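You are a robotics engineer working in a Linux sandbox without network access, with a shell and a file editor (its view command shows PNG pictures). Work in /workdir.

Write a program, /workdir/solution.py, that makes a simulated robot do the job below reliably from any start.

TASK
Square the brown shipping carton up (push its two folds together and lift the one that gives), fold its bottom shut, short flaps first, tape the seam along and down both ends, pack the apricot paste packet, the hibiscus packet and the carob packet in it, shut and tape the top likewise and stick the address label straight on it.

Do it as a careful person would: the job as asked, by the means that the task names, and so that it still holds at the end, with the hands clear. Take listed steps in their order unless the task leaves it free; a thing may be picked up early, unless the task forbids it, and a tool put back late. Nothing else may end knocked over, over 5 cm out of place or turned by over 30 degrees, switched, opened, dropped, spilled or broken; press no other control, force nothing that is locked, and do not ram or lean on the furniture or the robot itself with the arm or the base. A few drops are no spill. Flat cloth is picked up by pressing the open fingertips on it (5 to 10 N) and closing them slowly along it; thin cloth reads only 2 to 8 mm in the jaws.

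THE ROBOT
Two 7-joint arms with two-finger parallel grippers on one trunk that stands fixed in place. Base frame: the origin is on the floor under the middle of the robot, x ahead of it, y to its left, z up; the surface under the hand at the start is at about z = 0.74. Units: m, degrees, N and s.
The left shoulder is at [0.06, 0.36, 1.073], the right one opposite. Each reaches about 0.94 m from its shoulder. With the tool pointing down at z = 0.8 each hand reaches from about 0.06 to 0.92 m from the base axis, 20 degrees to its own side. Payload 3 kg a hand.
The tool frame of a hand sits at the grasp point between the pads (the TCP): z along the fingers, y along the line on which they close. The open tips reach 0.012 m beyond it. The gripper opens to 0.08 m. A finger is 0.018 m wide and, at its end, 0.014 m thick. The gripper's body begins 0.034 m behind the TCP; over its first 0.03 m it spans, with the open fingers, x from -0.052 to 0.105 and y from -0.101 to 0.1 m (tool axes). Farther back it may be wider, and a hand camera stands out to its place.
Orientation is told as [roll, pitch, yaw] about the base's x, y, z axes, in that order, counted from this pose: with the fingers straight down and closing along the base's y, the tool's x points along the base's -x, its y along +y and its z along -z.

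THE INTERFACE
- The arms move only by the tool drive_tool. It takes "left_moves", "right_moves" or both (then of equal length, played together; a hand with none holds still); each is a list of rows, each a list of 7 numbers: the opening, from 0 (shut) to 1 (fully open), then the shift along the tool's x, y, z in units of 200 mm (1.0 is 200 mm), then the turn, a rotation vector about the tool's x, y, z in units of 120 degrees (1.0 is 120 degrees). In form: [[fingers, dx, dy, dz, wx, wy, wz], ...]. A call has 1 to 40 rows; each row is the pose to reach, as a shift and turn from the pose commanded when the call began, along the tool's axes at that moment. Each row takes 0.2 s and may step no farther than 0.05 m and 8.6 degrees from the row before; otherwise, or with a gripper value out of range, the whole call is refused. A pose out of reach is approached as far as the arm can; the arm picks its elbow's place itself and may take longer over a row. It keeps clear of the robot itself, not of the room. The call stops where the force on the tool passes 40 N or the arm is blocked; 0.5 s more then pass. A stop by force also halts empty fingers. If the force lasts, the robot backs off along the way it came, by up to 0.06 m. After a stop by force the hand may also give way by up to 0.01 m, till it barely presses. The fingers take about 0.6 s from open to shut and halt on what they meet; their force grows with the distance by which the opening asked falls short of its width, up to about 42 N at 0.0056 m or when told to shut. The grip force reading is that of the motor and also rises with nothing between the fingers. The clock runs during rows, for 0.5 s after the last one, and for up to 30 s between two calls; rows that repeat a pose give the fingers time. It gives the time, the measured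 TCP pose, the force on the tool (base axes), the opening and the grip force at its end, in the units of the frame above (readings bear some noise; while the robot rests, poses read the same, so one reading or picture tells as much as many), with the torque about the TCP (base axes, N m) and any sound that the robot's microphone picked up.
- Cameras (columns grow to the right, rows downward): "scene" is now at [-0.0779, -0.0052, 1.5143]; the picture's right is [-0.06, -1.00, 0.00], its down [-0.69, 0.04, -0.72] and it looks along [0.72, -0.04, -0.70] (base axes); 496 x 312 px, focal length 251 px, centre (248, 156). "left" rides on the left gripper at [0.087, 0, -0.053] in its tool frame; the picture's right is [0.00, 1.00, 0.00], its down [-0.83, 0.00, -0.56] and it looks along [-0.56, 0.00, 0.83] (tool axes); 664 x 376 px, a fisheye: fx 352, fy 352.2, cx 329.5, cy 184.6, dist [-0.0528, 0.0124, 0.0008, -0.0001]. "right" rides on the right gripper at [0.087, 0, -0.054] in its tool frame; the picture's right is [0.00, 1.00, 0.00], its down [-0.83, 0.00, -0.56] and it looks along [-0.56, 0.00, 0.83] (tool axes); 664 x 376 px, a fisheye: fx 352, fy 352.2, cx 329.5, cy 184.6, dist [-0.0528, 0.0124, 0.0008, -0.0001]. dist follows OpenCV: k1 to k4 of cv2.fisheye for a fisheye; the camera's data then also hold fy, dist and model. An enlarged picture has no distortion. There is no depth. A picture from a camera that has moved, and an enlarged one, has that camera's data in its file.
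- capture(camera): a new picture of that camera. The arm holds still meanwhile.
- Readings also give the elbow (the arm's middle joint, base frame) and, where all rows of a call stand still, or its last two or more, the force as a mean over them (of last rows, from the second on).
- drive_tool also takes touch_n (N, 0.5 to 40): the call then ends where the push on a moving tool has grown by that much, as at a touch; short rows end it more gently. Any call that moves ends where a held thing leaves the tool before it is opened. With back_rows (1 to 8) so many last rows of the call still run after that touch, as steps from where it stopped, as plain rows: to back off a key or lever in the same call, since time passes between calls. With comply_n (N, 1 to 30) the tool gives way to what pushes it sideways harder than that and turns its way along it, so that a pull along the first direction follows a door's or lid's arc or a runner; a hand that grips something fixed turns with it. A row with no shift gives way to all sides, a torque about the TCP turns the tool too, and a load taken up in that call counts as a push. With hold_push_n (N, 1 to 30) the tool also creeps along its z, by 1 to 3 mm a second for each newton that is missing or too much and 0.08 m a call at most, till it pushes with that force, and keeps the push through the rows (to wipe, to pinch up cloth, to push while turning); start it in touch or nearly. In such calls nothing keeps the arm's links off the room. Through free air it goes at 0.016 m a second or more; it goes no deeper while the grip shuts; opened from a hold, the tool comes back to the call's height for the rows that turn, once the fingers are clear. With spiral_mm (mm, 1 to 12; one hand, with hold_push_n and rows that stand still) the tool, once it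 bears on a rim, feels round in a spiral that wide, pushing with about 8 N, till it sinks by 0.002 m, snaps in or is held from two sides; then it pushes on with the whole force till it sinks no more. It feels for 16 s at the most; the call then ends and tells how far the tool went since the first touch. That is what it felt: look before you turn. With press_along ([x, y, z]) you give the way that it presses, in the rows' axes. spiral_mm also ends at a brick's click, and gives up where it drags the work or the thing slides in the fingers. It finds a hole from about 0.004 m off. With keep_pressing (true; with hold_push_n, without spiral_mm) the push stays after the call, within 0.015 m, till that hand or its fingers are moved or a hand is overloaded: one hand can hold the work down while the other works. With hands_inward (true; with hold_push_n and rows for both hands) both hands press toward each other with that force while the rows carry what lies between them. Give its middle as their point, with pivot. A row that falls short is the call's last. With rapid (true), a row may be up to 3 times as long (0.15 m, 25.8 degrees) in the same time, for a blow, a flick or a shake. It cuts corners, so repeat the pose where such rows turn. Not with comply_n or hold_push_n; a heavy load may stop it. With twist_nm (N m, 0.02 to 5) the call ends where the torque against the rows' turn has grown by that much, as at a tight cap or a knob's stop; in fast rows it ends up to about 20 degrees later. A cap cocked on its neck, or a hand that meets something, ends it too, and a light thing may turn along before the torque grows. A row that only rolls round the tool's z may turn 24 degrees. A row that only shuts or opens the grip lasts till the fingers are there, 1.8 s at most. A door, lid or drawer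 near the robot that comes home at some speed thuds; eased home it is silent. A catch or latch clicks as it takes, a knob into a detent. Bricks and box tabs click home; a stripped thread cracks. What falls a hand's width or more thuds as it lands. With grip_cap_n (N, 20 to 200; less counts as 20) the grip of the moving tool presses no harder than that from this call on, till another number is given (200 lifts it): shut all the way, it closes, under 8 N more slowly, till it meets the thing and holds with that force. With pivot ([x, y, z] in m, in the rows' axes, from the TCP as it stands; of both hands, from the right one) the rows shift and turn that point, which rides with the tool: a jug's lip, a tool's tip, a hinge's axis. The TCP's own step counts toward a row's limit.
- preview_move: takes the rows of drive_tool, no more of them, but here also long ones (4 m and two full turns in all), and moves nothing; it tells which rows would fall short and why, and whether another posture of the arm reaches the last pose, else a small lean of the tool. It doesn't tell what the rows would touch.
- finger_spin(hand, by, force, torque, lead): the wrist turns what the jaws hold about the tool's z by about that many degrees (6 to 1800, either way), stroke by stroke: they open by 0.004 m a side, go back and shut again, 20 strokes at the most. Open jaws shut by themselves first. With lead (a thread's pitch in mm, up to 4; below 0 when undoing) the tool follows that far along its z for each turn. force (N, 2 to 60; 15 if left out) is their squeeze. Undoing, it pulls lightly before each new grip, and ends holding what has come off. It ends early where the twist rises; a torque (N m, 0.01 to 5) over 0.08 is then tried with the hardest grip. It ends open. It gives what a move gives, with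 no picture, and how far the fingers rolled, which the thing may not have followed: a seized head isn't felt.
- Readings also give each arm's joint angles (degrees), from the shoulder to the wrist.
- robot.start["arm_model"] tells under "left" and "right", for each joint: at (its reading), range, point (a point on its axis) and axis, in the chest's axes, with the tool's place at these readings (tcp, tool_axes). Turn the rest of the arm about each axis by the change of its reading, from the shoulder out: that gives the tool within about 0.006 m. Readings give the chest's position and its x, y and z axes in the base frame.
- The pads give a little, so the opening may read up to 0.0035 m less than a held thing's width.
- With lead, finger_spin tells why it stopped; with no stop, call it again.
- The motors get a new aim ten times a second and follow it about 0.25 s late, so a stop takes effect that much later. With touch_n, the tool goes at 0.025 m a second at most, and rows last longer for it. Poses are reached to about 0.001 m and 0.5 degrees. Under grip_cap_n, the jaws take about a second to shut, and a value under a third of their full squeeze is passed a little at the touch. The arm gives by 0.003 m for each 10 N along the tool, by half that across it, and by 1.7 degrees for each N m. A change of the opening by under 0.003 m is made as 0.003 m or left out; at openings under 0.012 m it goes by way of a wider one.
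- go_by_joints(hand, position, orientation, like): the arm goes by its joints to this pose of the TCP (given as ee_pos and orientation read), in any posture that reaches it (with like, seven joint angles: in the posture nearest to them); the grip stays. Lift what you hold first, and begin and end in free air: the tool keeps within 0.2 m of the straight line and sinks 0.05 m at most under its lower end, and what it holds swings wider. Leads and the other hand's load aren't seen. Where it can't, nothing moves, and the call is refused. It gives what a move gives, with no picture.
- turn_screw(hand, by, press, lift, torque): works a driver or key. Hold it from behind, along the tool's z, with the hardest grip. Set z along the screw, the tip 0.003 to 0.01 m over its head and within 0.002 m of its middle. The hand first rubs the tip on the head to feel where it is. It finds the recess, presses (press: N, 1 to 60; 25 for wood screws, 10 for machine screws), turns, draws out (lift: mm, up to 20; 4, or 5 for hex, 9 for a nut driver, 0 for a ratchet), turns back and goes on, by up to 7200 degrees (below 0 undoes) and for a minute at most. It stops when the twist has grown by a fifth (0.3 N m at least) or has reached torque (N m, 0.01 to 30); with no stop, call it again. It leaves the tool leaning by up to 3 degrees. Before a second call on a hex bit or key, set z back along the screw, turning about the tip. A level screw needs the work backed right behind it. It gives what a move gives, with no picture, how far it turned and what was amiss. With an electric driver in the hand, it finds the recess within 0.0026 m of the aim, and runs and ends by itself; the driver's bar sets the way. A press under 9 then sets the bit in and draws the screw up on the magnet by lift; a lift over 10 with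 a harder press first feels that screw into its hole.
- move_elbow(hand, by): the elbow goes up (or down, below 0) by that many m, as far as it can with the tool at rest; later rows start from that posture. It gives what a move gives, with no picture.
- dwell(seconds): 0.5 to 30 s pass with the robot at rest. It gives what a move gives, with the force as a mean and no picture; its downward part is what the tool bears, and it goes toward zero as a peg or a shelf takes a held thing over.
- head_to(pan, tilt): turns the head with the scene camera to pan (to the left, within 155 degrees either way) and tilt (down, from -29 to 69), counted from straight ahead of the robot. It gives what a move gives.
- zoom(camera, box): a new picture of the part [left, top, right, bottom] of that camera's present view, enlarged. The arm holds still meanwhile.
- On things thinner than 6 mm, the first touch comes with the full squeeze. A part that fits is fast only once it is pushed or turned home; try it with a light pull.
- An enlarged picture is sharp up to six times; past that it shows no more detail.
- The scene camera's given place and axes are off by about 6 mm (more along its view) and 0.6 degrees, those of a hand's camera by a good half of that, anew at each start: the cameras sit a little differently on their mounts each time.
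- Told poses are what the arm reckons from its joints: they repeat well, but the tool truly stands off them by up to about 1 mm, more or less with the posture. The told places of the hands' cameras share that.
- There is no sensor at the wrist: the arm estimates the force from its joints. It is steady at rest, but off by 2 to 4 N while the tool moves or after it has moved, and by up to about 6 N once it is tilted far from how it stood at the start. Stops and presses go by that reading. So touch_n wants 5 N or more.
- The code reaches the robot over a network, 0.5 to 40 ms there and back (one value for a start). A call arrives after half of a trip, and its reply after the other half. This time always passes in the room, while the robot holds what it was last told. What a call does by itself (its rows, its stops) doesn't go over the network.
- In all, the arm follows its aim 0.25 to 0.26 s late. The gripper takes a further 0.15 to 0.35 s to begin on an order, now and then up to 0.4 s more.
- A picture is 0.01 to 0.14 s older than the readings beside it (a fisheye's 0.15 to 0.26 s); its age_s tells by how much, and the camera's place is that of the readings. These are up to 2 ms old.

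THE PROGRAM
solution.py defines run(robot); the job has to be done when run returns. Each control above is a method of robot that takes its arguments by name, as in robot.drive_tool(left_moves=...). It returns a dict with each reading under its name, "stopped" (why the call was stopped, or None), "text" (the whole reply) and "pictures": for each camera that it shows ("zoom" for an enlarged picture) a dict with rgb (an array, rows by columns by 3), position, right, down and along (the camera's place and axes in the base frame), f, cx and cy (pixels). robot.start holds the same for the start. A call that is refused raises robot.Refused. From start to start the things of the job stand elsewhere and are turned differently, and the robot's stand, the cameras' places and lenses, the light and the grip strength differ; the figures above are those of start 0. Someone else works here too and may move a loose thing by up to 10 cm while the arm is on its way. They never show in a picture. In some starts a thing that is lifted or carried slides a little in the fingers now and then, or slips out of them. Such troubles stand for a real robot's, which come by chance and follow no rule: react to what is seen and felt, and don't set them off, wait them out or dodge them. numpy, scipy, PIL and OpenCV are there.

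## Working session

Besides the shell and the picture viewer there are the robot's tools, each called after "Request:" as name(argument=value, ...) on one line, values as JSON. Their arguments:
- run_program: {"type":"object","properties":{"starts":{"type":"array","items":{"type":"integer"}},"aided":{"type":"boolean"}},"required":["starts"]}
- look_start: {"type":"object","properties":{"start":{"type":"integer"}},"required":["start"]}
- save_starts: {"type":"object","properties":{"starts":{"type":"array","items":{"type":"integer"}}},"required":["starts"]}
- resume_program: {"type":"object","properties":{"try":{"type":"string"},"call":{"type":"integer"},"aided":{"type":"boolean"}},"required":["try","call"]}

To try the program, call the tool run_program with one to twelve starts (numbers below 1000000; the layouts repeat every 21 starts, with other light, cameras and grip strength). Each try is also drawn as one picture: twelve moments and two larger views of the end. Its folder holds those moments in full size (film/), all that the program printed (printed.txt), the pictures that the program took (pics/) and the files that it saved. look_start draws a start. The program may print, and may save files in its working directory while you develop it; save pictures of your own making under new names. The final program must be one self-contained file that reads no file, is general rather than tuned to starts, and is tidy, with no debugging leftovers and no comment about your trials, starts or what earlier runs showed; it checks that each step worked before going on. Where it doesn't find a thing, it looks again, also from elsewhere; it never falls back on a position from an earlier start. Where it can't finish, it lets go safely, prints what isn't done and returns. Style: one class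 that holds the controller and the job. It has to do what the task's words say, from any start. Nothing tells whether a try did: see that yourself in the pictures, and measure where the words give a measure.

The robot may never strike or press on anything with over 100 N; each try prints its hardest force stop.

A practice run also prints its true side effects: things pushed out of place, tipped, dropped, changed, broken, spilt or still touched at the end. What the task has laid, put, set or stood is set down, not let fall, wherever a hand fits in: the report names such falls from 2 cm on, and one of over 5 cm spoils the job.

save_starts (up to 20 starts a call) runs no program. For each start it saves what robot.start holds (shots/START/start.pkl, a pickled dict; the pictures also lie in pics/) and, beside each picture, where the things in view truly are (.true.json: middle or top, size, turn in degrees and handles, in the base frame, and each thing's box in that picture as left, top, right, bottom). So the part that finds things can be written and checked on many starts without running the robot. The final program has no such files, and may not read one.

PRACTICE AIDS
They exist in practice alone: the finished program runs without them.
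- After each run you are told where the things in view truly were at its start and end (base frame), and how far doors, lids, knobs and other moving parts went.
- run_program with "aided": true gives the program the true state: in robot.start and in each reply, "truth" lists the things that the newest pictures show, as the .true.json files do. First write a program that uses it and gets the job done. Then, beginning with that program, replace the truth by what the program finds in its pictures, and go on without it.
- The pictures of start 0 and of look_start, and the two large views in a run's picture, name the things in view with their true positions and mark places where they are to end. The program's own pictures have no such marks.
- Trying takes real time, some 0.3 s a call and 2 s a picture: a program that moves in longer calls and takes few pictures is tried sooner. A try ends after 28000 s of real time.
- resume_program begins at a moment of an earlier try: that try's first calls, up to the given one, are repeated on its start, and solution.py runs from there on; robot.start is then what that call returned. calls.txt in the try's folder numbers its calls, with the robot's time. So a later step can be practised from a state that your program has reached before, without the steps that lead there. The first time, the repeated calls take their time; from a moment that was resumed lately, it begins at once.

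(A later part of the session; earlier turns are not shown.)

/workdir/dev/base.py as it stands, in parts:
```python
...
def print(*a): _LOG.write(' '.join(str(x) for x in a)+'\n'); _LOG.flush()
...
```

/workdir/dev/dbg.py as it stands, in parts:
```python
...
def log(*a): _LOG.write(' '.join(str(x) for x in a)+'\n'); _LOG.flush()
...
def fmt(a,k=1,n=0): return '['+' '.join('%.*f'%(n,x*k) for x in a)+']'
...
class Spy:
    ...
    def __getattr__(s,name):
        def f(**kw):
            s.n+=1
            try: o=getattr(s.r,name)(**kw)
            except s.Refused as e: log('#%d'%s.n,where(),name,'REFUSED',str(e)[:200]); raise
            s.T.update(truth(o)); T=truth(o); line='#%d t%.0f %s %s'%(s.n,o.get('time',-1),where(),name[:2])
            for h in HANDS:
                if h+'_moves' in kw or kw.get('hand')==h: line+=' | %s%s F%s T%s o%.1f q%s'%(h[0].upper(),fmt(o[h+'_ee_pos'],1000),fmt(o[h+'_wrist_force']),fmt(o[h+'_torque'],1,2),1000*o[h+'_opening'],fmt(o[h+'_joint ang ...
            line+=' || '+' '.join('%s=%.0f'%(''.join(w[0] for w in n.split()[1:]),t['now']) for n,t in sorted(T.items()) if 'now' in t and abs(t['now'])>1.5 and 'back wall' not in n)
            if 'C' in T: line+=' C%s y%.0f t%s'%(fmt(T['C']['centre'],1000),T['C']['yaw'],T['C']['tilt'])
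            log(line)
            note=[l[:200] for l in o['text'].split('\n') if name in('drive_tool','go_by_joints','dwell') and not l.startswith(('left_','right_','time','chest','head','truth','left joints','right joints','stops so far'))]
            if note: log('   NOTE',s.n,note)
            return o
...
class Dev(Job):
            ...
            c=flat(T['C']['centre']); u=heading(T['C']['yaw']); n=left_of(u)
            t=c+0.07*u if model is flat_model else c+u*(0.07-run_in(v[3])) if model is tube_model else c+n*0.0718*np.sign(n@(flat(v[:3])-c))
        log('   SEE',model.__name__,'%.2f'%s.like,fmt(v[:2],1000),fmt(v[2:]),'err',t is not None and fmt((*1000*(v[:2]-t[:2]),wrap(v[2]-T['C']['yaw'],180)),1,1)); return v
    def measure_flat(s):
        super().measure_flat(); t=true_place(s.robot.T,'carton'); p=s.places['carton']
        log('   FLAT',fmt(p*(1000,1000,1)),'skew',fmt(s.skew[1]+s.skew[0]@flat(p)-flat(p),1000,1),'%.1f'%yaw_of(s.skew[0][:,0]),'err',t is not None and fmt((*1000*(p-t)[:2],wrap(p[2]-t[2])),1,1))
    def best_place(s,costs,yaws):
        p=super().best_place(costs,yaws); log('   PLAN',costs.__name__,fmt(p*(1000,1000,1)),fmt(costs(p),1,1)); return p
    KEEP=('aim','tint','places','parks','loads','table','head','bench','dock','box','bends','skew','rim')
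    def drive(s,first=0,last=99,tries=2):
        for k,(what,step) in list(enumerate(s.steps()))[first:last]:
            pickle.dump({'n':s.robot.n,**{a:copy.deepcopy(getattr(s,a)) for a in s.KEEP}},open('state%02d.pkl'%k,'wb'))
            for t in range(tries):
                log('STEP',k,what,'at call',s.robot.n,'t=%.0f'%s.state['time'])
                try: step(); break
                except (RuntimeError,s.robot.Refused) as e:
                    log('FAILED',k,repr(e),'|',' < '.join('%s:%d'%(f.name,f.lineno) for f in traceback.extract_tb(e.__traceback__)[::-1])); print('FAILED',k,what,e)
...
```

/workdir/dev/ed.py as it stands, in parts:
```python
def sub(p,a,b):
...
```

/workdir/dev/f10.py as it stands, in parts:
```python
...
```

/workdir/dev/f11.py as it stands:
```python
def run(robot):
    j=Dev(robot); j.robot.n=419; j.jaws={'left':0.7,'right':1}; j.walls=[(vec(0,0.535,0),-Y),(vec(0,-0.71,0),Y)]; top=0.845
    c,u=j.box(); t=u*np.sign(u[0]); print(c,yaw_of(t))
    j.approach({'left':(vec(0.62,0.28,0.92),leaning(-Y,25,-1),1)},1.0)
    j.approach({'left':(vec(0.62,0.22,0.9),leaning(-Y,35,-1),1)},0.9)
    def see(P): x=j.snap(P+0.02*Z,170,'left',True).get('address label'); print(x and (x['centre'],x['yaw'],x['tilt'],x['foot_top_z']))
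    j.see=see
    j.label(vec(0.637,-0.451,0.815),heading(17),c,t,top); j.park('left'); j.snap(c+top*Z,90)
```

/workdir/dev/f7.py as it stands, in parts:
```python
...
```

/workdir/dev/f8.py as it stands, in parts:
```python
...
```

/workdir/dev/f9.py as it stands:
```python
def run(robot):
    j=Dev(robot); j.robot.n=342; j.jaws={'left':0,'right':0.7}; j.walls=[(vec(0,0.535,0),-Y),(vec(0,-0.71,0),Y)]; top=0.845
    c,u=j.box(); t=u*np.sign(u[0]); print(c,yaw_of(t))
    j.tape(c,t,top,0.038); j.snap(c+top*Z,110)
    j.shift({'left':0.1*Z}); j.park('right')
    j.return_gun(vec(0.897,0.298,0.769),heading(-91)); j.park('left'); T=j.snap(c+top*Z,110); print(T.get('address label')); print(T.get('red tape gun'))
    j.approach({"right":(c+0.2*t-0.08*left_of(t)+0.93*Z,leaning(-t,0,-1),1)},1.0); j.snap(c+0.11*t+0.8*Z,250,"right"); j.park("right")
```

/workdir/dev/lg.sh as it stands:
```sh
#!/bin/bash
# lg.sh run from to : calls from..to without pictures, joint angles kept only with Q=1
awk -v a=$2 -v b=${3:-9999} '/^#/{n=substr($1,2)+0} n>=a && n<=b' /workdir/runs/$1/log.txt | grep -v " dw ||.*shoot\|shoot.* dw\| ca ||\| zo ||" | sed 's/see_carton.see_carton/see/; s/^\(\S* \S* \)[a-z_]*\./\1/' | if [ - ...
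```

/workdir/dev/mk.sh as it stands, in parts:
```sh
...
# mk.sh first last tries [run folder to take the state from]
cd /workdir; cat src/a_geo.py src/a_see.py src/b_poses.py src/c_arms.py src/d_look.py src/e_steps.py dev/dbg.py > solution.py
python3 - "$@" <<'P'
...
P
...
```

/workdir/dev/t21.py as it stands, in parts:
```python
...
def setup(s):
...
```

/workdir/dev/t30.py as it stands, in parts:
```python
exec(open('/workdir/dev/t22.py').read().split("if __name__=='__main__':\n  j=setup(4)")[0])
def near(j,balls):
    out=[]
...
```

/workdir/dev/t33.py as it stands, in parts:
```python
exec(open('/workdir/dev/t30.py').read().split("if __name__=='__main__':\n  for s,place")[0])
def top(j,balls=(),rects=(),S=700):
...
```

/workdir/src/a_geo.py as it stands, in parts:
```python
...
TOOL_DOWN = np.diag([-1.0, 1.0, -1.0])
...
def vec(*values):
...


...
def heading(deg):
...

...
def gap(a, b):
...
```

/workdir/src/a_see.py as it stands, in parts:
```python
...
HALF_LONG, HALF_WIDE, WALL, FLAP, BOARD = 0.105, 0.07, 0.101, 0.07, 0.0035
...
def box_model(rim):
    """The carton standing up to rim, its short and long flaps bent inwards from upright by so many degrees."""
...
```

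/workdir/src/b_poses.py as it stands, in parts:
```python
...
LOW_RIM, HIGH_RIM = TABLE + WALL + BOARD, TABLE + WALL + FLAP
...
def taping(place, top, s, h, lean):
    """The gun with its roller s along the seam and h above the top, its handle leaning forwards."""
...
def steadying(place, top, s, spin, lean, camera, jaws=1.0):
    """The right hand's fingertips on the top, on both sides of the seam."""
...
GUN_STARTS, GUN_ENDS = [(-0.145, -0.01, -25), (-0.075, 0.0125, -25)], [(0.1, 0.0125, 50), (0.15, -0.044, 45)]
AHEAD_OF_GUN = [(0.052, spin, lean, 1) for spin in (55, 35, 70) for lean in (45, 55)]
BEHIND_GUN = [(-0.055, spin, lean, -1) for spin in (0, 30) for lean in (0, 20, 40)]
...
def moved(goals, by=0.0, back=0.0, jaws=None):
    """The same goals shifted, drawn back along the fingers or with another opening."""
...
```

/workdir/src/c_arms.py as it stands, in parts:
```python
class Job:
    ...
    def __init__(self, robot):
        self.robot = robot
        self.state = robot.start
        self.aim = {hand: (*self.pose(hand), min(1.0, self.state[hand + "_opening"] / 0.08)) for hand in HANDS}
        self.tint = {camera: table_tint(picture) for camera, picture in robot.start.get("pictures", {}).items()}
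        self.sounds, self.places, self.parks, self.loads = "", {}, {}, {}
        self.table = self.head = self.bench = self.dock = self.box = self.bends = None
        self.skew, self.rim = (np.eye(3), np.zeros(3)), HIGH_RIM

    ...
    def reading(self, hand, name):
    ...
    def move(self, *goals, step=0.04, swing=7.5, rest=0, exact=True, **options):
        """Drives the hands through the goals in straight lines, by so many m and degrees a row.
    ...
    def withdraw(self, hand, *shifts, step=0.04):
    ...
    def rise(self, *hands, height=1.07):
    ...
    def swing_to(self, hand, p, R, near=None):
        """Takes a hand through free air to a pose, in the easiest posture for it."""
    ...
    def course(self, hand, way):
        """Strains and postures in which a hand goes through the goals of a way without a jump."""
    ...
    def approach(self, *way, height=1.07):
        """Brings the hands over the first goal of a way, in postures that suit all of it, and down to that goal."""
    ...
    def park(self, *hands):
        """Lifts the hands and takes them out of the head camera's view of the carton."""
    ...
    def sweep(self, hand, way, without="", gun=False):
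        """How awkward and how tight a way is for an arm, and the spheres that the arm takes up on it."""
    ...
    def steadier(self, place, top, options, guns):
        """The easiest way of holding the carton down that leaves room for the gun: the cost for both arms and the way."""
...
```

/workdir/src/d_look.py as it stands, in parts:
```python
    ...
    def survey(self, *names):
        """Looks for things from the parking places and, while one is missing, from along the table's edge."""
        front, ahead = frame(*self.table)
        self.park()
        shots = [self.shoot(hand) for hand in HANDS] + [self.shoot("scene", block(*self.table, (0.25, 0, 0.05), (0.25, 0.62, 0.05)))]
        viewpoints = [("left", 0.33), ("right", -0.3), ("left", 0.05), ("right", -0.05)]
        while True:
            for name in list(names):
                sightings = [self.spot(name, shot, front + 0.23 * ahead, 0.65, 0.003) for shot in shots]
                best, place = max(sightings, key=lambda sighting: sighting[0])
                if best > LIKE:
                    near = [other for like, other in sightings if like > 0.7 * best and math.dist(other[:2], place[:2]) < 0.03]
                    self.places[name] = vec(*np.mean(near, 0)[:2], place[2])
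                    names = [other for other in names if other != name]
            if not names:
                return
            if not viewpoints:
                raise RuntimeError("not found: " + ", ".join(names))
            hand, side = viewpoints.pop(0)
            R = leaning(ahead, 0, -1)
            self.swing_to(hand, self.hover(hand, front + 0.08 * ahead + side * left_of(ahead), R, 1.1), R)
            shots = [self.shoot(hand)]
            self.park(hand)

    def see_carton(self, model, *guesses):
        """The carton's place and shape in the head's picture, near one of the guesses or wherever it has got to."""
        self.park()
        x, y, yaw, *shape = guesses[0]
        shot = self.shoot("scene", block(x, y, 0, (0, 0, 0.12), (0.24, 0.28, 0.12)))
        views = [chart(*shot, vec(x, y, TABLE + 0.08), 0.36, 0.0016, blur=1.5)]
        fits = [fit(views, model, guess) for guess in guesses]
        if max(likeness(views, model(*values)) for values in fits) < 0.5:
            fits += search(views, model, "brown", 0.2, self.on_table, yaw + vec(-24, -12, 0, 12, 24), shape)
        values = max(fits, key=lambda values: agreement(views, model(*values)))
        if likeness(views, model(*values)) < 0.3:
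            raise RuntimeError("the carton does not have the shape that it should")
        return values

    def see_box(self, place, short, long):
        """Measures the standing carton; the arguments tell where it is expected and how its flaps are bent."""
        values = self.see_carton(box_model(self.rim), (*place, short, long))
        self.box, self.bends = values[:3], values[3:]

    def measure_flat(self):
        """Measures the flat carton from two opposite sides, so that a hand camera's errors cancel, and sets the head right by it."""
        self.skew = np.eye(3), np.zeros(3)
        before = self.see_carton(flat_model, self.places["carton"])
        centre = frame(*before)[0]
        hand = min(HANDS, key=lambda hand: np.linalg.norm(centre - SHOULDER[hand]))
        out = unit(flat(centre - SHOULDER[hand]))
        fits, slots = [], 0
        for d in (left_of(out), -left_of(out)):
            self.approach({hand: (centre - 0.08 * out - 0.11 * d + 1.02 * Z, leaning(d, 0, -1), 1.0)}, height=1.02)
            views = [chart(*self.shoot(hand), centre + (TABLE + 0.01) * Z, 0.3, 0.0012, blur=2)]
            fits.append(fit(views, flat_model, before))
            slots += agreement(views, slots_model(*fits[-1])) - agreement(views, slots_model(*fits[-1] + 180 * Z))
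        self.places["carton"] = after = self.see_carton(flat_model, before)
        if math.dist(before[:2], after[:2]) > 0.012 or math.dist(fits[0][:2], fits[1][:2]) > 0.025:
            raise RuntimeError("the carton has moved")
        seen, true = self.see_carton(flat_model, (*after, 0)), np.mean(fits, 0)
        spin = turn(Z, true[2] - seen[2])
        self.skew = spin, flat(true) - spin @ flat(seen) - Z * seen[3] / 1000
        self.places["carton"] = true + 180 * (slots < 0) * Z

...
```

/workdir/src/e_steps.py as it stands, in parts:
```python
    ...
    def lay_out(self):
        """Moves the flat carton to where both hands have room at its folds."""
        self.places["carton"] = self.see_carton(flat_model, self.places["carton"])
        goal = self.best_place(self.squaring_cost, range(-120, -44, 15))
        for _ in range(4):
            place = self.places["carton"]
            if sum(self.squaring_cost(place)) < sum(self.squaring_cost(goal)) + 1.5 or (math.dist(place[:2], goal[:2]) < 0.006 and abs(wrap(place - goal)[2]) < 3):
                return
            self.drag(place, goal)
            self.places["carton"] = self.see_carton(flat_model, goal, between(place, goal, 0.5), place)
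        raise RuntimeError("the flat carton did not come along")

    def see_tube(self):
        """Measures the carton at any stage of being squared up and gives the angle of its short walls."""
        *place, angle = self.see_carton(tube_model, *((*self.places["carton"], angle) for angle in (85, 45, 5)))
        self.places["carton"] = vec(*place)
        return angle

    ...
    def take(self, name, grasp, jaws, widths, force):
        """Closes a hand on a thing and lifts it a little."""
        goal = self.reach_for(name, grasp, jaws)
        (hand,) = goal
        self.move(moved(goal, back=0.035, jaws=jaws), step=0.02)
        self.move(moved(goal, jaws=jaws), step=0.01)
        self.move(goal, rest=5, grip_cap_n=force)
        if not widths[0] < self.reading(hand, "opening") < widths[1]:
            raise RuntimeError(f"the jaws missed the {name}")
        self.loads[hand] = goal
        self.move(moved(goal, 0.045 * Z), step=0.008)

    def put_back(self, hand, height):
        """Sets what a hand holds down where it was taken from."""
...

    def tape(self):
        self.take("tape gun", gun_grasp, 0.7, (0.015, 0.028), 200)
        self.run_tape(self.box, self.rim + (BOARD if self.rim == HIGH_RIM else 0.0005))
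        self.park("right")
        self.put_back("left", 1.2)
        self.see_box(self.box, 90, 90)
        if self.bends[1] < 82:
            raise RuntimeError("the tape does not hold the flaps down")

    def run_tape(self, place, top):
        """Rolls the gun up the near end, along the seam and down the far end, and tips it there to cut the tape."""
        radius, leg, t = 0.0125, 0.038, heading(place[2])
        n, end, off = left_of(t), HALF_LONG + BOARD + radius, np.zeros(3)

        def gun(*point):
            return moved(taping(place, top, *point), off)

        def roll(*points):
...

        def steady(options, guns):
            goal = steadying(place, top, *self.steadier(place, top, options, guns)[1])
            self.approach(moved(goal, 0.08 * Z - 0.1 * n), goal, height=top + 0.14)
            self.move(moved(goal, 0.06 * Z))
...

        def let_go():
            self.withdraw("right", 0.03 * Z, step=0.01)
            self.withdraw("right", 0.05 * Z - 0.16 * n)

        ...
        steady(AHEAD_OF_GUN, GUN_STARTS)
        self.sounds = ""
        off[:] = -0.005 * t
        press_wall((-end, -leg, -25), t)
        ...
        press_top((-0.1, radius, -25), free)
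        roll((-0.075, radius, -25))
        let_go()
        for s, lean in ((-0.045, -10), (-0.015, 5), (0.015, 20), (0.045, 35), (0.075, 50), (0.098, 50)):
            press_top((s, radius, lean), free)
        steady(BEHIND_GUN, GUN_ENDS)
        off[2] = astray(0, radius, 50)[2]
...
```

```bash
cd /workdir; grep -n "def \|hold" dev/f11.py dev/f10.py dev/f9.py dev/f8.py dev/f7.py | cut -c1-230 | head -70; grep -n "hold" dev/f[3-6].py dev/e*.py | cut -c1-200 | head -40
```

```text
dev/f11.py:1:def run(robot):
dev/f11.py:6:    def see(P): x=j.snap(P+0.02*Z,170,'left',True).get('address label'); print(x and (x['centre'],x['yaw'],x['tilt'],x['foot_top_z']))
dev/f10.py:1:def run(robot):
dev/f10.py:6:    j.shift({'right':-0.006*Z},step=0.002); lg('hold')
dev/f9.py:1:def run(robot):
dev/f8.py:1:def run(robot):
dev/f7.py:1:def run(robot):
dev/f3.py:8:    hold=lambda h:(*placing(to+0.058*t+(top+h)*Z,R,(-0.009,0,0.012)),1)
dev/f3.py:10:    j.swing_to('right',hold(0.08)[0]-0.08*n,R); j.log('r','r',True); j.move({'right':hold(0.06)}); j.snap(to+(rim+0.05)*Z,200)
dev/f3.py:11:    j.move({'right':hold(-0.002)},step=0.006); j.log('holds','lr',True); j.snap(to+(rim+0.05)*Z,200); j.snap(to-0.11*t+(rim)*Z,80)
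dev/f4.py:11:    hold=lambda h:(*placing(c+0.052*t+(top+h)*Z,R,(-0.009,0,0.012)),1)
dev/f4.py:12:    j.move({'right':hold(0.055)}); j.move({'right':hold(-0.006)},step=0.006); lg('hold')
dev/e4.py:10:        b.go(left=(P,R,0),hold=5); b.show('shut',"l",True); print(b.last['left_grip_force']); b.cap('left')
dev/e4.py:14:        b.go(left=(P,),step=0.01); b.show('down','l',True); b.go(left=(P,R,1),hold=4); b.go(left=(P-0.09*R[:,2]+0.03*Z,)); T=gun(robot,b)
dev/e7.py:8:    b.go(left=(c-0.098*u+(top+0.008)*Z,),step=0.01); b.show('hold')
dev/e7.py:19:        b.play({'right':path[::-1]}); b.go(right=(tip(0)+0.01*Z,),hold=3); print('   rest',fl(b.last))
dev/e8.py:8:    b.go(left=(P,R,0),hold=5); b.go(left=(P+0.05*Z-0.01*bb,),step=0.01); b.go(left=(V(0.7,0.3,1.1),)); b.show('up','l',True)
dev/e9.py:10:        b.go(left=(b.cmd['left'][0],),hold=14,hold_push_n=N,press_along=pa); b.show('press','l',True)
dev/e9.py:11:        b.go(left=(b.cmd['left'][0]+0.05*t,),step=0.004,hold_push_n=N,press_along=pa); look('drawn')
```

View /workdir/runs/049_start0/film.png

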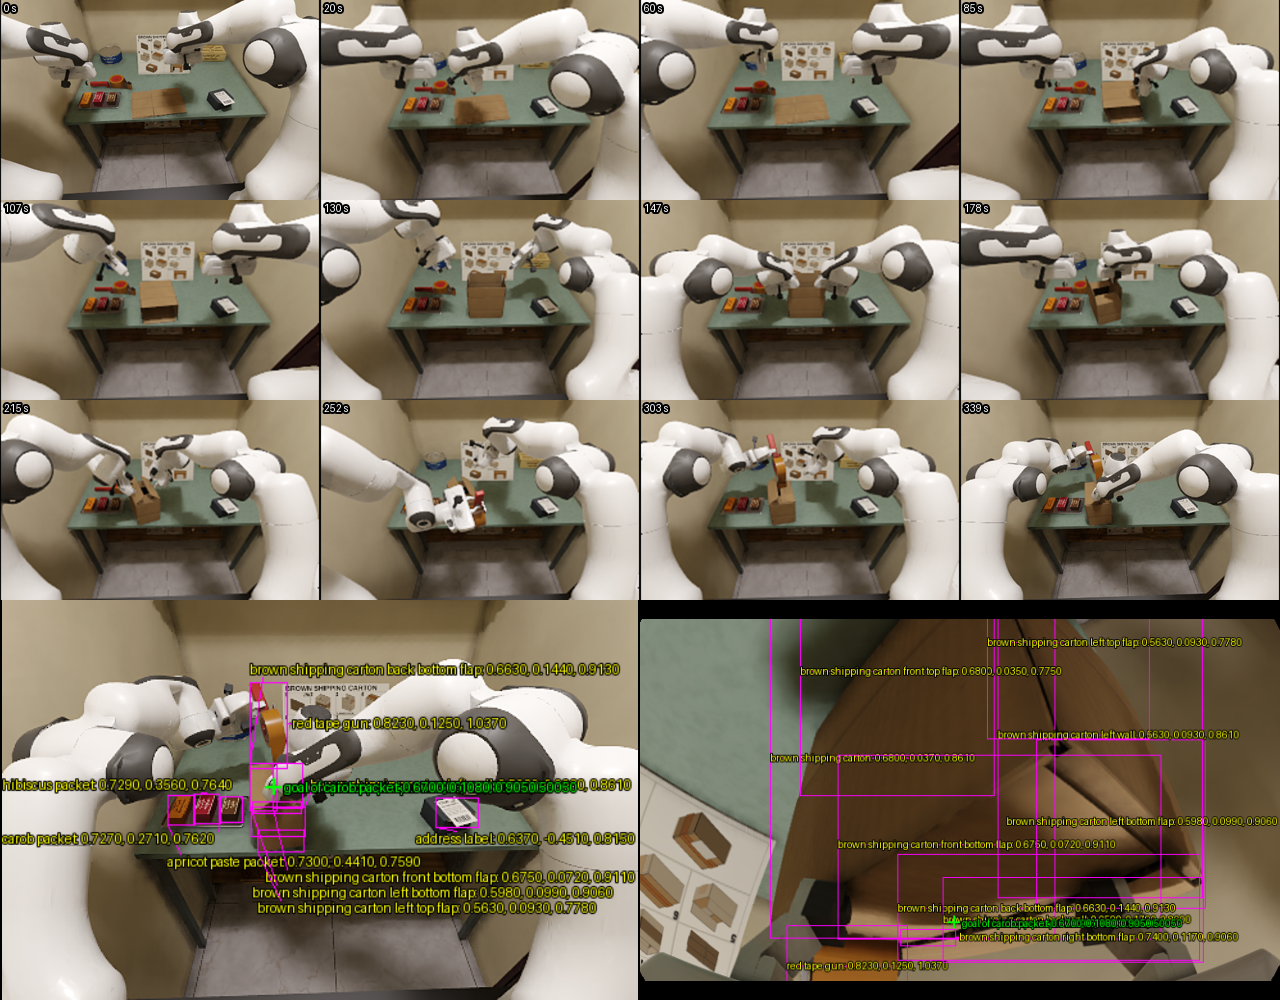

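```bash
cd /workdir; cat dev/f3.py dev/f4.py | cut -c1-260; grep -c NOTE runs/049_start0/log.txt; ls runs; grep -l "holds" runs/*/printed.txt runs/*/log.txt 2>/dev/null
```

```text
def run(robot):
    j=Dev(robot); j.robot.n=93
    t=heading(25); to=vec(0.679,-0.027,0); n=left_of(t); rim=TABLE+FLAP+WALL; top=rim+BOARD
    j.jaws['left']=0; j.move({'left':(vec(0.68,0.25,1.2),j.aim['left'][1])})
    j.swing_to('left',*j.gun_pose(to-0.16*t+(top+0.06)*Z,t,0)); j.log('over','l',True); T=j.snap(to+(rim+0.05)*Z,200); print(T.get('red tape gun'))
    j.move({'left':j.gun_pose(to-0.145*t+(top-0.052)*Z,t,0)},step=0.02); j.log('at wall','l',True)
    R=leaning(turn(Z,50)@t,38,1)
    hold=lambda h:(*placing(to+0.058*t+(top+h)*Z,R,(-0.009,0,0.012)),1)
    j.move({'right':(vec(0.62,-0.3,1.1),j.aim['right'][1])})
    j.swing_to('right',hold(0.08)[0]-0.08*n,R); j.log('r','r',True); j.move({'right':hold(0.06)}); j.snap(to+(rim+0.05)*Z,200)
    j.move({'right':hold(-0.002)},step=0.006); j.log('holds','lr',True); j.snap(to+(rim+0.05)*Z,200); j.snap(to-0.11*t+(rim)*Z,80)
    j.snap(to-0.1*t+rim*Z,300,'right'); j.snap(to-0.1*t+rim*Z,300,'left')
def run(robot):
    j=Dev(robot); j.robot.n=114; j.jaws['left']=0
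    t=heading(25); c=vec(0.679,-0.0315,0); n=left_of(t); rim=TABLE+FLAP+WALL; top=rim+BOARD
    G=lambda s,h,l=0: j.gun_pose(c+s*t+(top+h)*Z,t,l)
    def lg(tag):
        f=j.force('left'); g=j.force('right'); p,R=j.pose('left'); p0,R0=j.gun_pose(vec(0,0,0),t,0); P=p-R@R0.T@p0-c
        T=truth(j.state); a=' '.join('%s=%.0f'%(''.join(w[0] for w in k.split()[1:]),x['now']) for k,x in sorted(T.items()) if 'now' in x and 'flap' in k and abs(x['now'])>2)
        print(j.robot.n,tag,'s=%.1f n=%.1f h=%.1f'%(1000*P@t,1000*P@n,1000*(P[2]-top)),'F t%.1f n%.1f z%.1f'%(f@t,f@n,f[2]),'T%.2f'%(vec(*j.state['left_torque'])@n),'R t%.1f n%.1f z%.1f'%(g@t,g@n,g[2]),a,T.get('C',{}).get('centre'),j.state.get('sound'))
    j.move({'left':G(-0.14,-0.052,-25)},step=0.01)
    j.shift({'right':0.06*Z},step=0.01); R=leaning(turn(Z,55)@t,45,1)
    hold=lambda h:(*placing(c+0.052*t+(top+h)*Z,R,(-0.009,0,0.012)),1)
    j.move({'right':hold(0.055)}); j.move({'right':hold(-0.006)},step=0.006); lg('hold')
    j.move({'left':G(-0.128,-0.052,-25)},step=0.005); lg('near')
    for s in (-0.121,-0.116,-0.111):
        j.move({'left':G(s,-0.052,-25)},step=0.002); lg('press')
    for h in (-0.04,-0.025,-0.01,-0.002):
        j.move({'left':G(-0.111,h,-25)},step=0.003); lg('up')
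    for s,h in ((-0.109,0.004),(-0.103,0.009),(-0.09,0.009),(-0.075,0.009)):
        j.move({'left':G(s,h,-25)},step=0.003); lg('on')
    j.snap(c-0.1*t+rim*Z,90)
    j.shift({'right':0.03*Z},step=0.01); lg('off'); j.shift({'right':0.05*Z-0.15*n}); lg('off')
    j.snap(c-0.1*t+rim*Z,90)
    for s in (-0.06,-0.04,-0.02,0):
        j.move({'left':G(s,0.009,-25+(s+0.075)*500)},step=0.004); lg('on')
    j.snap(c-0.1*t+rim*Z,90)
0
002_start0
004_start0
005_start0
006_start0
007_start0
008_start0
009_start0
010_start0
011_start0
012_start0
013_start0
014_start0
015_start0
016_start0
017_start0
018_start0
019_start0
020_start0
021_start0
022_start0
023_start0
024_start0
025_start0
026_start0
027_start0
028_start0
029_start0
030_start0
031_start0
032_start0
033_start0
034_start0
035_start0
036_start0
037_start0
038_start0
039_start0
040_start0
041_start0
042_start0
042_start1
042_start10
042_start16
042_start2
042_start3
042_start4
042_start5
042_start6
042_start7
042_start8
042_start9
043_start0
043_start2
043_start4
043_start8
044_start0
044_start2
044_start4
045_start0
045_start2
045_start4
046_start0
046_start2
046_start4
047_start0
047_start2
047_start4
048_start0
048_start2
048_start4
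049_start0
runs/024_start0/log.txt
```

```bash
cd /workdir; cat > dev/t34.py <<'P'
exec(open('/workdir/dev/t30.py').read().split("if __name__=='__main__':\n  for s,place")[0])
for s,docks in ((0,[(.677,.06,24),(.68,.03,24),(.68,-.03,24),(.68,0.0,10),(.68,0.0,40)]),(4,[(.581,.342,10),(.6,.33,25)])):
  j=setup(s)
  for dock in docks:
    place=vec(*dock)
    for top in (HIGH_RIM,LOW_RIM):
      cost,left=j.sweep('left',[taping(place,top,*g) for g in GUN_STARTS],gun=True); o=[]
      for opt in [(0.052,55,45,1),(0.06,0,0,1),(0.06,0,0,-1),(0.06,0,15,1),(0.06,0,30,1),(0.06,180,15,-1),(0.06,20,15,1),(0.06,30,30,1)]:
        st,right=j.sweep('right',[steadying(place,top,*opt)]); o.append('%s %.1f/%d'%(opt[1:],st,1000*gap(left,right)))
      print(s,dock,'%.1f'%cost,' '.join(o).replace(', ',','))
P
python3 dev/t34.py; grep -h "would meet" runs/*/log.txt -l | head
```

```text
0 (0.677, 0.06, 24) 0.1 (55,45,1) 0.0/13 (0,0,1) 60.8/76 (0,0,-1) 60.8/32 (0,15,1) 0.1/-50 (0,30,1) 0.1/-39 (180,15,-1) 65.6/91 (20,15,1) 0.1/-43 (30,30,1) 0.6/-29
0 (0.677, 0.06, 24) 0.1 (55,45,1) 0.1/13 (0,0,1) 1.4/-26 (0,0,-1) 1.4/-26 (0,15,1) 0.1/-50 (0,30,1) 0.1/-48 (180,15,-1) 65.4/91 (20,15,1) 0.1/-43 (30,30,1) 0.6/-28
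0 (0.68, 0.03, 24) 1.1 (55,45,1) 0.0/13 (0,0,1) 0.2/-24 (0,0,-1) 0.2/-24 (0,15,1) 0.0/-50 (0,30,1) 0.1/-39 (180,15,-1) 64.2/91 (20,15,1) 0.2/-44 (30,30,1) 0.8/-29
0 (0.68, 0.03, 24) 0.1 (55,45,1) 0.0/13 (0,0,1) 0.1/-19 (0,0,-1) 0.1/-19 (0,15,1) 0.0/-50 (0,30,1) 0.2/-48 (180,15,-1) 64.1/91 (20,15,1) 0.2/-43 (30,30,1) 0.7/-28
0 (0.68, -0.03, 24) 0.5 (55,45,1) 0.0/13 (0,0,1) 0.0/-10 (0,0,-1) 0.0/-10 (0,15,1) 0.0/-46 (0,30,1) 0.2/-45 (180,15,-1) 61.3/91 (20,15,1) 0.3/-44 (30,30,1) 1.0/-28
0 (0.68, -0.03, 24) 0.4 (55,45,1) 0.0/13 (0,0,1) 0.0/-5 (0,0,-1) 0.0/-5 (0,15,1) 0.0/-45 (0,30,1) 0.3/-51 (180,15,-1) 61.1/91 (20,15,1) 0.2/-44 (30,30,1) 0.9/-28
0 (0.68, 0.0, 10) 0.9 (55,45,1) 0.0/13 (0,0,1) 0.0/-19 (0,0,-1) 0.0/-19 (0,15,1) 0.0/-44 (0,30,1) 0.0/-54 (180,15,-1) 62.2/91 (20,15,1) 0.0/-37 (30,30,1) 0.2/-31
0 (0.68, 0.0, 10) 0.1 (55,45,1) 0.0/13 (0,0,1) 0.0/-15 (0,0,-1) 0.0/-15 (0,15,1) 0.0/-39 (0,30,1) 0.1/-44 (180,15,-1) 62.0/91 (20,15,1) 0.0/-37 (30,30,1) 0.4/-32
0 (0.68, 0.0, 40) 9.0 (55,45,1) 0.0/10 (0,0,1) 0.1/-7 (0,0,-1) 0.0/-9 (0,15,1) 0.1/-26 (0,30,1) 0.2/-39 (180,15,-1) 62.6/91 (20,15,1) 1.2/-46 (30,30,1) 0.6/-18
0 (0.68, 0.0, 40) 2.9 (55,45,1) 0.0/13 (0,0,1) 0.1/8 (0,0,-1) 0.0/9 (0,15,1) 0.1/-26 (0,30,1) 0.4/-37 (180,15,-1) 62.5/91 (20,15,1) 1.1/-43 (30,30,1) 0.3/-20
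4 (0.581, 0.342, 10) 1.0 (55,45,1) 1.1/13 (0,0,1) 72.0/76 (0,0,-1) 72.0/32 (0,15,1) 68.4/63 (0,30,1) 64.5/9 (180,15,-1) 75.8/91 (20,15,1) 67.4/65 (30,30,1) 62.0/52
4 (0.581, 0.342, 10) 0.8 (55,45,1) 2.2/13 (0,0,1) 71.9/76 (0,0,-1) 71.9/32 (0,15,1) 68.2/63 (0,30,1) 64.5/9 (180,15,-1) 75.7/91 (20,15,1) 67.3/65 (30,30,1) 62.0/52
4 (0.6, 0.33, 25) 81.5 (55,45,1) 59.7/13 (0,0,1) 73.2/76 (0,0,-1) 73.2/32 (0,15,1) 68.7/63 (0,30,1) 64.0/9 (180,15,-1) 77.6/91 (20,15,1) 68.3/65 (30,30,1) 62.9/52
4 (0.6, 0.33, 25) 71.2 (55,45,1) 60.0/13 (0,0,1) 73.0/76 (0,0,-1) 73.0/32 (0,15,1) 68.6/63 (0,30,1) 64.0/9 (180,15,-1) 77.5/91 (20,15,1) 68.1/65 (30,30,1) 62.9/52
runs/025_start0/log.txt
```

```bash
cd /workdir; python3 - <<'P'
exec(open('dev/ed.py').read())
sub('src/d_look.py','''        self.park()
        x, y, yaw, *shape = guesses[0]''','''        x, y, yaw, *shape = guesses[0]''')
sub('src/d_look.py','''        values = self.see_carton(box_model(self.rim), (*place, short, long))''','''        self.park()
        values = self.see_carton(box_model(self.rim), (*place, short, long))''')
sub('src/d_look.py','''        before = self.see_carton(flat_model, self.places["carton"])''','''        before = self.see_flat(self.places["carton"])''')
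sub('src/d_look.py','''        self.places["carton"] = after = self.see_carton(flat_model, before)''','''        after = self.see_flat(before)''')
sub('src/d_look.py','''    def see_box(self''','''    def see_flat(self, *guesses):
        self.park()
        self.places["carton"] = self.see_carton(flat_model, *guesses)
        return self.places["carton"]

    def see_box(self''')
sub('src/e_steps.py','''        self.places["carton"] = self.see_carton(flat_model, self.places["carton"])
        goal = self.best_place(self.squaring_cost, range(-120, -44, 15))
        for _ in range(4):
            place = self.places["carton"]
''','''        place = self.see_flat(self.places["carton"])
        goal = self.best_place(self.squaring_cost, range(-120, -44, 15))
        for _ in range(4):
''')
sub('src/e_steps.py','''            self.places["carton"] = self.see_carton(flat_model, goal, between''','''            place = self.see_flat(goal, between''')
sub('src/e_steps.py','''        *place, angle = self.see_carton(''','''        self.park()
        *place, angle = self.see_carton(''')
s=open('src/e_steps.py').read()
a=s.index('    def tape(self):'); b=s.index('    def run_tape(self')
s=s[:a]+'''    def steady(self, top, options, guns, spring=0):
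        """Holds the carton down with the right hand. On flaps that stand up the hand twists by spring as they go down,
        so that the fingertips ride on them without turning the carton."""
        s, spin, lean, camera = self.steadier(self.box, top, options, guns)[1]
        way = [moved(steadying(self.box, top, s, spin - spring * min(1, h / 0.03) ** 2, lean, camera, 1 - spring / 60 * max(0, 1 - (h / 0.03) ** 2)), h * Z)
               for h in (0.06, 0.03, 0.024, 0.016, 0.008, 0)]
        self.approach(moved(way[0], 0.02 * Z - 0.1 * heading(self.box[2] + 90)), way[-1], height=top + 0.14)
        self.move(way[0])
        free = self.reading("right", "wrist_force")[2]
        self.move(*way, step=0.005, swing=2)
        for depth in (0.004, 0.007, 0.01, 0.013):
            self.move(moved(way[-1], -depth * Z), step=0.006)
            if self.reading("right", "wrist_force")[2] - free > 14:
                return
        raise RuntimeError("the right hand did not meet the carton's top")

    def let_go(self):
        self.withdraw("right", 0.03 * Z, step=0.01)
        self.withdraw("right", 0.05 * Z - 0.16 * heading(self.box[2] + 90))

    def tape(self):
        top = self.rim + (BOARD if self.rim == HIGH_RIM else 0.0005)
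        self.take("tape gun", gun_grasp, 0.7, (0.015, 0.028), 200)
        self.rise("left", height=1.2)
        ready = moved(taping(self.box, top, -0.16, 0.08, -10), 0.18 * heading(self.box[2] + 90))
        self.swing_to("left", *ready["left"][:2], self.course("left", [ready] + [taping(self.box, top, *point) for point in GUN_STARTS + GUN_ENDS])[0][1])
        self.steady(top, AHEAD_OF_GUN, GUN_STARTS, 11)
        self.box = self.see_carton(lambda *place: box_model(self.rim)(*place, 90, 90), self.box)
        self.run_tape(self.box, top)
        self.park("right")
        self.put_back("left", 1.2)
        self.see_box(self.box, 90, 90)
        if self.bends[1] < 75:
            raise RuntimeError("the tape does not hold the flaps down")

'''+s[b:]
a=s.index('        def steady(options, guns):'); b=s.index('        self.sounds = ""\n        off[:] = -0.005')
s=s[:a]+'''        self.move(gun(-0.16, 0.08, -10), gun(-0.15, 0, -25), gun(-0.14, -leg, -25), step=0.02)
'''+s[b:]
s=s.replace('        let_go()\n','        self.let_go()\n').replace('        steady(BEHIND_GUN','        self.steady(top, BEHIND_GUN')
s=s.replace('''        roll((-0.075, radius, -25))
''','''        roll((-0.075, radius, -25))
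        if "rip" not in self.sounds:
            raise RuntimeError("the tape did not catch")
''')
open('src/e_steps.py','w').write(s)
P
dev/mk.sh 7 99 1 runs/048_start0
```

```text
resume at call 98
```

Request:
resume_program(try="048_start0", call=98, aided=true)

```text
start 0: the program ran to its end; ended at 238 s after 10 calls; force stops 0; side effects: none; picture: runs/050_start0/film.png
truly, at the start (base frame, m): brown shipping carton middle [0.688, 0.038, 0.742], turned -85.0 degrees; apricot paste packet middle [0.73, 0.441, 0.759], turned -1.0 degrees; brown shipping carton inside top [0.643, 0.034, 0.813], turned -85.0 degrees; hibiscus packet middle [0.729, 0.356, 0.764], turned -1.0 degrees; carob packet middle [0.727, 0.271, 0.762], turned -1.0 degrees; address label middle [0.637, -0.451, 0.815], turned -73.0 degrees; brown shipping carton back wall middle [0.7, -0.102, 0.751], turned to 178.0 degrees (shut 90.0, open 0.0); brown shipping carton back bottom flap middle [0.614, -0.109, 0.751], turned to 0.0 degrees (shut 90.0, open 0.0); brown shipping carton back top flap middle [0.786, -0.094, 0.751], turned to 0.0 degrees (shut 90.0, open 0.0); packet tray middle [0.729, 0.356, 0.746], turned -91.0 degrees; brown shipping carton front bottom flap middle [0.602, 0.03, 0.742], turned to 0.0 degrees (shut 90.0, open 0.0); brown shipping carton left wall middle [0.685, 0.073, 0.748], turned to 2.0 degrees (shut 90.0, open 0.0); brown shipping carton front top flap middle [0.774, 0.045, 0.742], turned to 0.0 degrees (shut 90.0, open 0.0); brown shipping carton left bottom flap middle [0.603, 0.066, 0.748], turned to 0.0 degrees (shut 90.0, open 0.0); label feeder middle [0.662, -0.443, 0.777], turned -73.0 degrees; brown shipping carton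 left top flap middle [0.767, 0.08, 0.748], turned to 0.0 degrees (shut 90.0, open 0.0)
truly, at the end (base frame, m): brown shipping carton middle [0.697, 0.008, 0.861], turned 20.0 degrees; apricot paste packet middle [0.73, 0.441, 0.759], turned -1.0 degrees; brown shipping carton inside top [0.673, 0.075, 0.906], turned 20.0 degrees; hibiscus packet middle [0.729, 0.356, 0.764], turned -1.0 degrees; carob packet middle [0.727, 0.271, 0.762], turned -1.0 degrees; address label middle [0.637, -0.451, 0.815], turned -73.0 degrees; red tape gun middle [0.858, 0.341, 0.769], turned -77.0 degrees; packet tray middle [0.729, 0.356, 0.746], turned -91.0 degrees; brown shipping carton right wall middle [0.776, 0.112, 0.861], turned to 88.3 degrees (shut 90.0, open 0.0); brown shipping carton right bottom flap middle [0.742, 0.101, 0.909], turned to 88.0 degrees (shut 90.0, open 0.0); brown shipping carton back bottom flap middle [0.662, 0.119, 0.935], turned to 50.1 degrees (shut 90.0, open 0.0); brown shipping carton back wall middle [0.653, 0.145, 0.861], turned to 91.7 degrees (shut 90.0, open 0.0); brown shipping carton right top flap middle [0.776, 0.112, 0.779], turned to -0.0 degrees (shut 90.0, open 0.0); brown shipping carton back top flap middle [0.653, 0.144, 0.775], turned to 1.7 degrees (shut 90.0, open 0.0); brown shipping carton front bottom flap middle [0.688, 0.034, 0.935], turned to 50.2 degrees (shut 90.0, open 0.0); brown shipping carton left bottom flap middle [0.608, 0.051, 0.909], turned to 88.0 degrees (shut 90.0, open 0.0)
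truly, parts that move: brown shipping carton back wall turns from 90 (shut) to 0 (open) degrees: 178 at the start, 91.7 to 178 on the way, 91.7 at the end; brown shipping carton back bottom flap turns from 90 (shut) to 0 (open) degrees: 0 at the start, 0 to 50.1 on the way, 50.1 at the end; brown shipping carton back top flap turns from 90 (shut) to 0 (open) degrees: 0 at the start, 0 to 1.7 on the way, 1.7 at the end; brown shipping carton front bottom flap turns from 90 (shut) to 0 (open) degrees: 0 at the start, 0 to 50.2 on the way, 50.2 at the end; brown shipping carton left wall turns from 90 (shut) to 0 (open) degrees: 2 at the start, 2 to 88.3 on the way, 88.3 at the end; brown shipping carton front top flap turns from 90 (shut) to 0 (open) degrees: 0 at the start, 0 to 0.3 on the way, 0.3 at the end; brown shipping carton left bottom flap turns from 90 (shut) to 0 (open) degrees: 0 at the start, 0 to 88 on the way, 88 at the end; brown shipping carton left top flap turns from 90 (shut) to 0 (open) degrees: 0 at the start, 0 to 0 on the way, -0 at the end
FAILED 7 tape the bottom stopped in row 4 (left hand): the held thing left the tool; the commanded pose is now the measured one
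```

```bash
cd /workdir; T=1 dev/lg.sh 050_start0 99 | sed 's/bbf.*C\[/C[/; s/run_tape.//' | cut -c1-200; tail -5 runs/050_start0/calls.txt | cut -c1-200
```

```text
#99 t225 take.reach_for.approach.swing_to go | L[691 278 1147] F[-1 0 1] T[-0.13 -0.11 -0.19] o56.0 || C[697 8 861] y20 t90
#100 t227 take.reach_for.approach.swing_to go | L[856 344 1070] F[-1 -2 0] T[0.16 -0.18 -0.11] o56.0 || C[697 8 861] y20 t90
#101 t229 take.reach_for.approach dr | L[877 343 854] F[0 1 -0] T[-0.22 -0.04 -0.11] o56.0 || C[697 8 861] y20 t90
   SPOT tape gun 0.55 [904 264 270] err [2 3 1]
#104 t232 take dr | L[877 353 810] F[0 0 -0] T[-0.06 -0.22 -0.14] o56.0 || C[697 8 861] y20 t90
#105 t233 take dr | L[883 359 775] F[-1 0 1] T[-0.10 -0.07 0.01] o56.0 || C[697 8 861] y20 t90
#106 t235 take dr | L[883 360 776] F[0 1 2] T[0.00 0.12 -0.12] o21.9 || C[697 8 861] y20 t90
#107 t237 take dr | L[883 359 820] F[1 -1 -5] T[0.37 0.09 -0.19] o21.9 || C[697 8 861] y20 t90
#108 t238 rise dr | L[856 358 953] F[-0 -0 -1] T[0.01 0.07 -0.10] o0.0 || C[697 8 861] y20 t90
   NOTE 108 ['stopped in row 4 (left hand): the held thing left the tool; the commanded pose is now the measured one']
FAILED 7 RuntimeError('stopped in row 4 (left hand): the held thing left the tool; the commanded pose is now the measured one') | move:592 < rise:629 < tape:1130 < drive:1342
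104 231.6 s drive_tool
105 232.9 s drive_tool
106 235.1 s drive_tool
107 236.8 s drive_tool
108 238.3 s drive_tool
```

```bash
cd /workdir; python3 - <<'P'
exec(open('dev/ed.py').read())
sub('src/e_steps.py','''        self.loads[hand] = goal
''','''        self.loads[hand] = self.homes.setdefault(name, goal)
''')
sub('src/c_arms.py','''self.sounds, self.places, self.parks, self.loads = "", {}, {}, {}''','''self.sounds, self.places, self.parks, self.homes, self.loads = "", {}, {}, {}, {}''')
sub('dev/dbg.py',"KEEP=('aim',","KEEP=('homes','aim',")
sub('dev/dbg.py',"            log(line)\n","""            if 'left_opening' in o and o['left_grip_force']>8 and o['left_opening']>0.01:
                Rh=Rotation.from_euler('xyz',o['left_orientation'],degrees=True).as_matrix()@TOOL_DOWN
                for n,t in T.items():
                    d=Rh.T@(vec(*t['centre'])-o['left_ee_pos'])
                    if (n=='red tape gun' and np.linalg.norm(d)<0.12) or (n.endswith('packet') and np.linalg.norm(d)<0.04): line+=' HELD '+n[:5]+fmt(d,1000)
            log(line)
""")
P
dev/mk.sh 7 99 3 runs/048_start0
```

```text
resume at call 98
```

Request:
resume_program(try="048_start0", call=98, aided=true)

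```text
start 0: the program crashed; ended at 235 s after 8 calls; force stops 0; side effects: parcel gun is still touched; picture: runs/051_start0/film.png
truly, at the start (base frame, m): brown shipping carton middle [0.688, 0.038, 0.742], turned -85.0 degrees; apricot paste packet middle [0.73, 0.441, 0.759], turned -1.0 degrees; brown shipping carton inside top [0.643, 0.034, 0.813], turned -85.0 degrees; hibiscus packet middle [0.729, 0.356, 0.764], turned -1.0 degrees; carob packet middle [0.727, 0.271, 0.762], turned -1.0 degrees; address label middle [0.637, -0.451, 0.815], turned -73.0 degrees; brown shipping carton back wall middle [0.7, -0.102, 0.751], turned to 178.0 degrees (shut 90.0, open 0.0); brown shipping carton back bottom flap middle [0.614, -0.109, 0.751], turned to 0.0 degrees (shut 90.0, open 0.0); brown shipping carton back top flap middle [0.786, -0.094, 0.751], turned to 0.0 degrees (shut 90.0, open 0.0); packet tray middle [0.729, 0.356, 0.746], turned -91.0 degrees; brown shipping carton front bottom flap middle [0.602, 0.03, 0.742], turned to 0.0 degrees (shut 90.0, open 0.0); brown shipping carton left wall middle [0.685, 0.073, 0.748], turned to 2.0 degrees (shut 90.0, open 0.0); brown shipping carton front top flap middle [0.774, 0.045, 0.742], turned to 0.0 degrees (shut 90.0, open 0.0); brown shipping carton left bottom flap middle [0.603, 0.066, 0.748], turned to 0.0 degrees (shut 90.0, open 0.0); label feeder middle [0.662, -0.443, 0.777], turned -73.0 degrees; brown shipping carton left top flap middle [0.767, 0.08, 0.748], turned to 0.0 degrees (shut 90.0, open 0.0)
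truly, at the end (base frame, m): brown shipping carton middle [0.697, 0.008, 0.861], turned 20.0 degrees; apricot paste packet middle [0.73, 0.441, 0.759], turned -1.0 degrees; brown shipping carton inside top [0.673, 0.075, 0.906], turned 20.0 degrees; hibiscus packet middle [0.729, 0.356, 0.764], turned -1.0 degrees; carob packet middle [0.727, 0.271, 0.762], turned -1.0 degrees; address label middle [0.637, -0.451, 0.815], turned -73.0 degrees; red tape gun middle [0.901, 0.298, 0.775], turned -89.0 degrees; packet tray middle [0.729, 0.356, 0.746], turned -91.0 degrees; brown shipping carton right top flap middle [0.776, 0.112, 0.779], turned to -0.0 degrees (shut 90.0, open 0.0); brown shipping carton right wall middle [0.776, 0.112, 0.861], turned to 88.3 degrees (shut 90.0, open 0.0); brown shipping carton back top flap middle [0.653, 0.144, 0.775], turned to 1.7 degrees (shut 90.0, open 0.0); brown shipping carton right bottom flap middle [0.742, 0.101, 0.909], turned to 88.0 degrees (shut 90.0, open 0.0); brown shipping carton back wall middle [0.653, 0.145, 0.861], turned to 91.7 degrees (shut 90.0, open 0.0); brown shipping carton back bottom flap middle [0.662, 0.119, 0.935], turned to 50.1 degrees (shut 90.0, open 0.0); large halva tin middle [1.275, 0.36, 0.785], turned -90.0 degrees; brown shipping carton front top flap middle [0.697, 0.008, 0.775], turned to 0.3 degrees (shut 90.0, open 0.0)
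truly, parts that move: brown shipping carton back wall turns from 90 (shut) to 0 (open) degrees: 178 at the start, 91.7 to 178 on the way, 91.7 at the end; brown shipping carton back bottom flap turns from 90 (shut) to 0 (open) degrees: 0 at the start, 0 to 50.1 on the way, 50.1 at the end; brown shipping carton back top flap turns from 90 (shut) to 0 (open) degrees: 0 at the start, 0 to 1.7 on the way, 1.7 at the end; brown shipping carton front bottom flap turns from 90 (shut) to 0 (open) degrees: 0 at the start, 0 to 50.2 on the way, 50.2 at the end; brown shipping carton left wall turns from 90 (shut) to 0 (open) degrees: 2 at the start, 2 to 88.3 on the way, 88.3 at the end; brown shipping carton front top flap turns from 90 (shut) to 0 (open) degrees: 0 at the start, 0 to 0.3 on the way, 0.3 at the end; brown shipping carton left bottom flap turns from 90 (shut) to 0 (open) degrees: 0 at the start, 0 to 88 on the way, 88 at the end; brown shipping carton left top flap turns from 90 (shut) to 0 (open) degrees: 0 at the start, 0 to 0 on the way, -0 at the end
Traceback (most recent call last):
  File "solution.py", line 1357, in run
    j.drive(7,99,3)
    ~~~~~~~^^^^^^^^
  File "solution.py", line 1347, in drive
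    try: step(); break
         ~~~~^^
  File "solution.py", line 1129, in tape
    self.take("tape gun", gun_grasp, 0.7, (0.015, 0.028), 200)
    ~~~~~~~~~^^^^^^^^^^^^^^^^^^^^^^^^^^^^^^^^^^^^^^^^^^^^^^^^^
  File "solution.py", line 1077, in take
    self.move(goal, rest=5, grip_cap_n=force)
    ~~~~~~~~~^^^^^^^^^^^^^^^^^^^^^^^^^^^^^^^^
  File "solution.py", line 582, in move
    self.state = self.robot.drive_tool(
                 ~~~~~~~~~~~~~~~~~~~~~^
  File "solution.py", line 1309, in f
    d=Rh.T@(vec(*t['centre'])-o['left_ee_pos'])
                 ~^^^^^^^^^^
KeyError: 'centre'
```

```bash
cd /workdir; sed -i "s/d=Rh.T@(vec(\*t\['centre'\])/d=Rh.T@(vec(*t.get('centre',(0,0,0)))/" dev/dbg.py; dev/mk.sh 7 99 3 runs/048_start0
```

```text
resume at call 98
```

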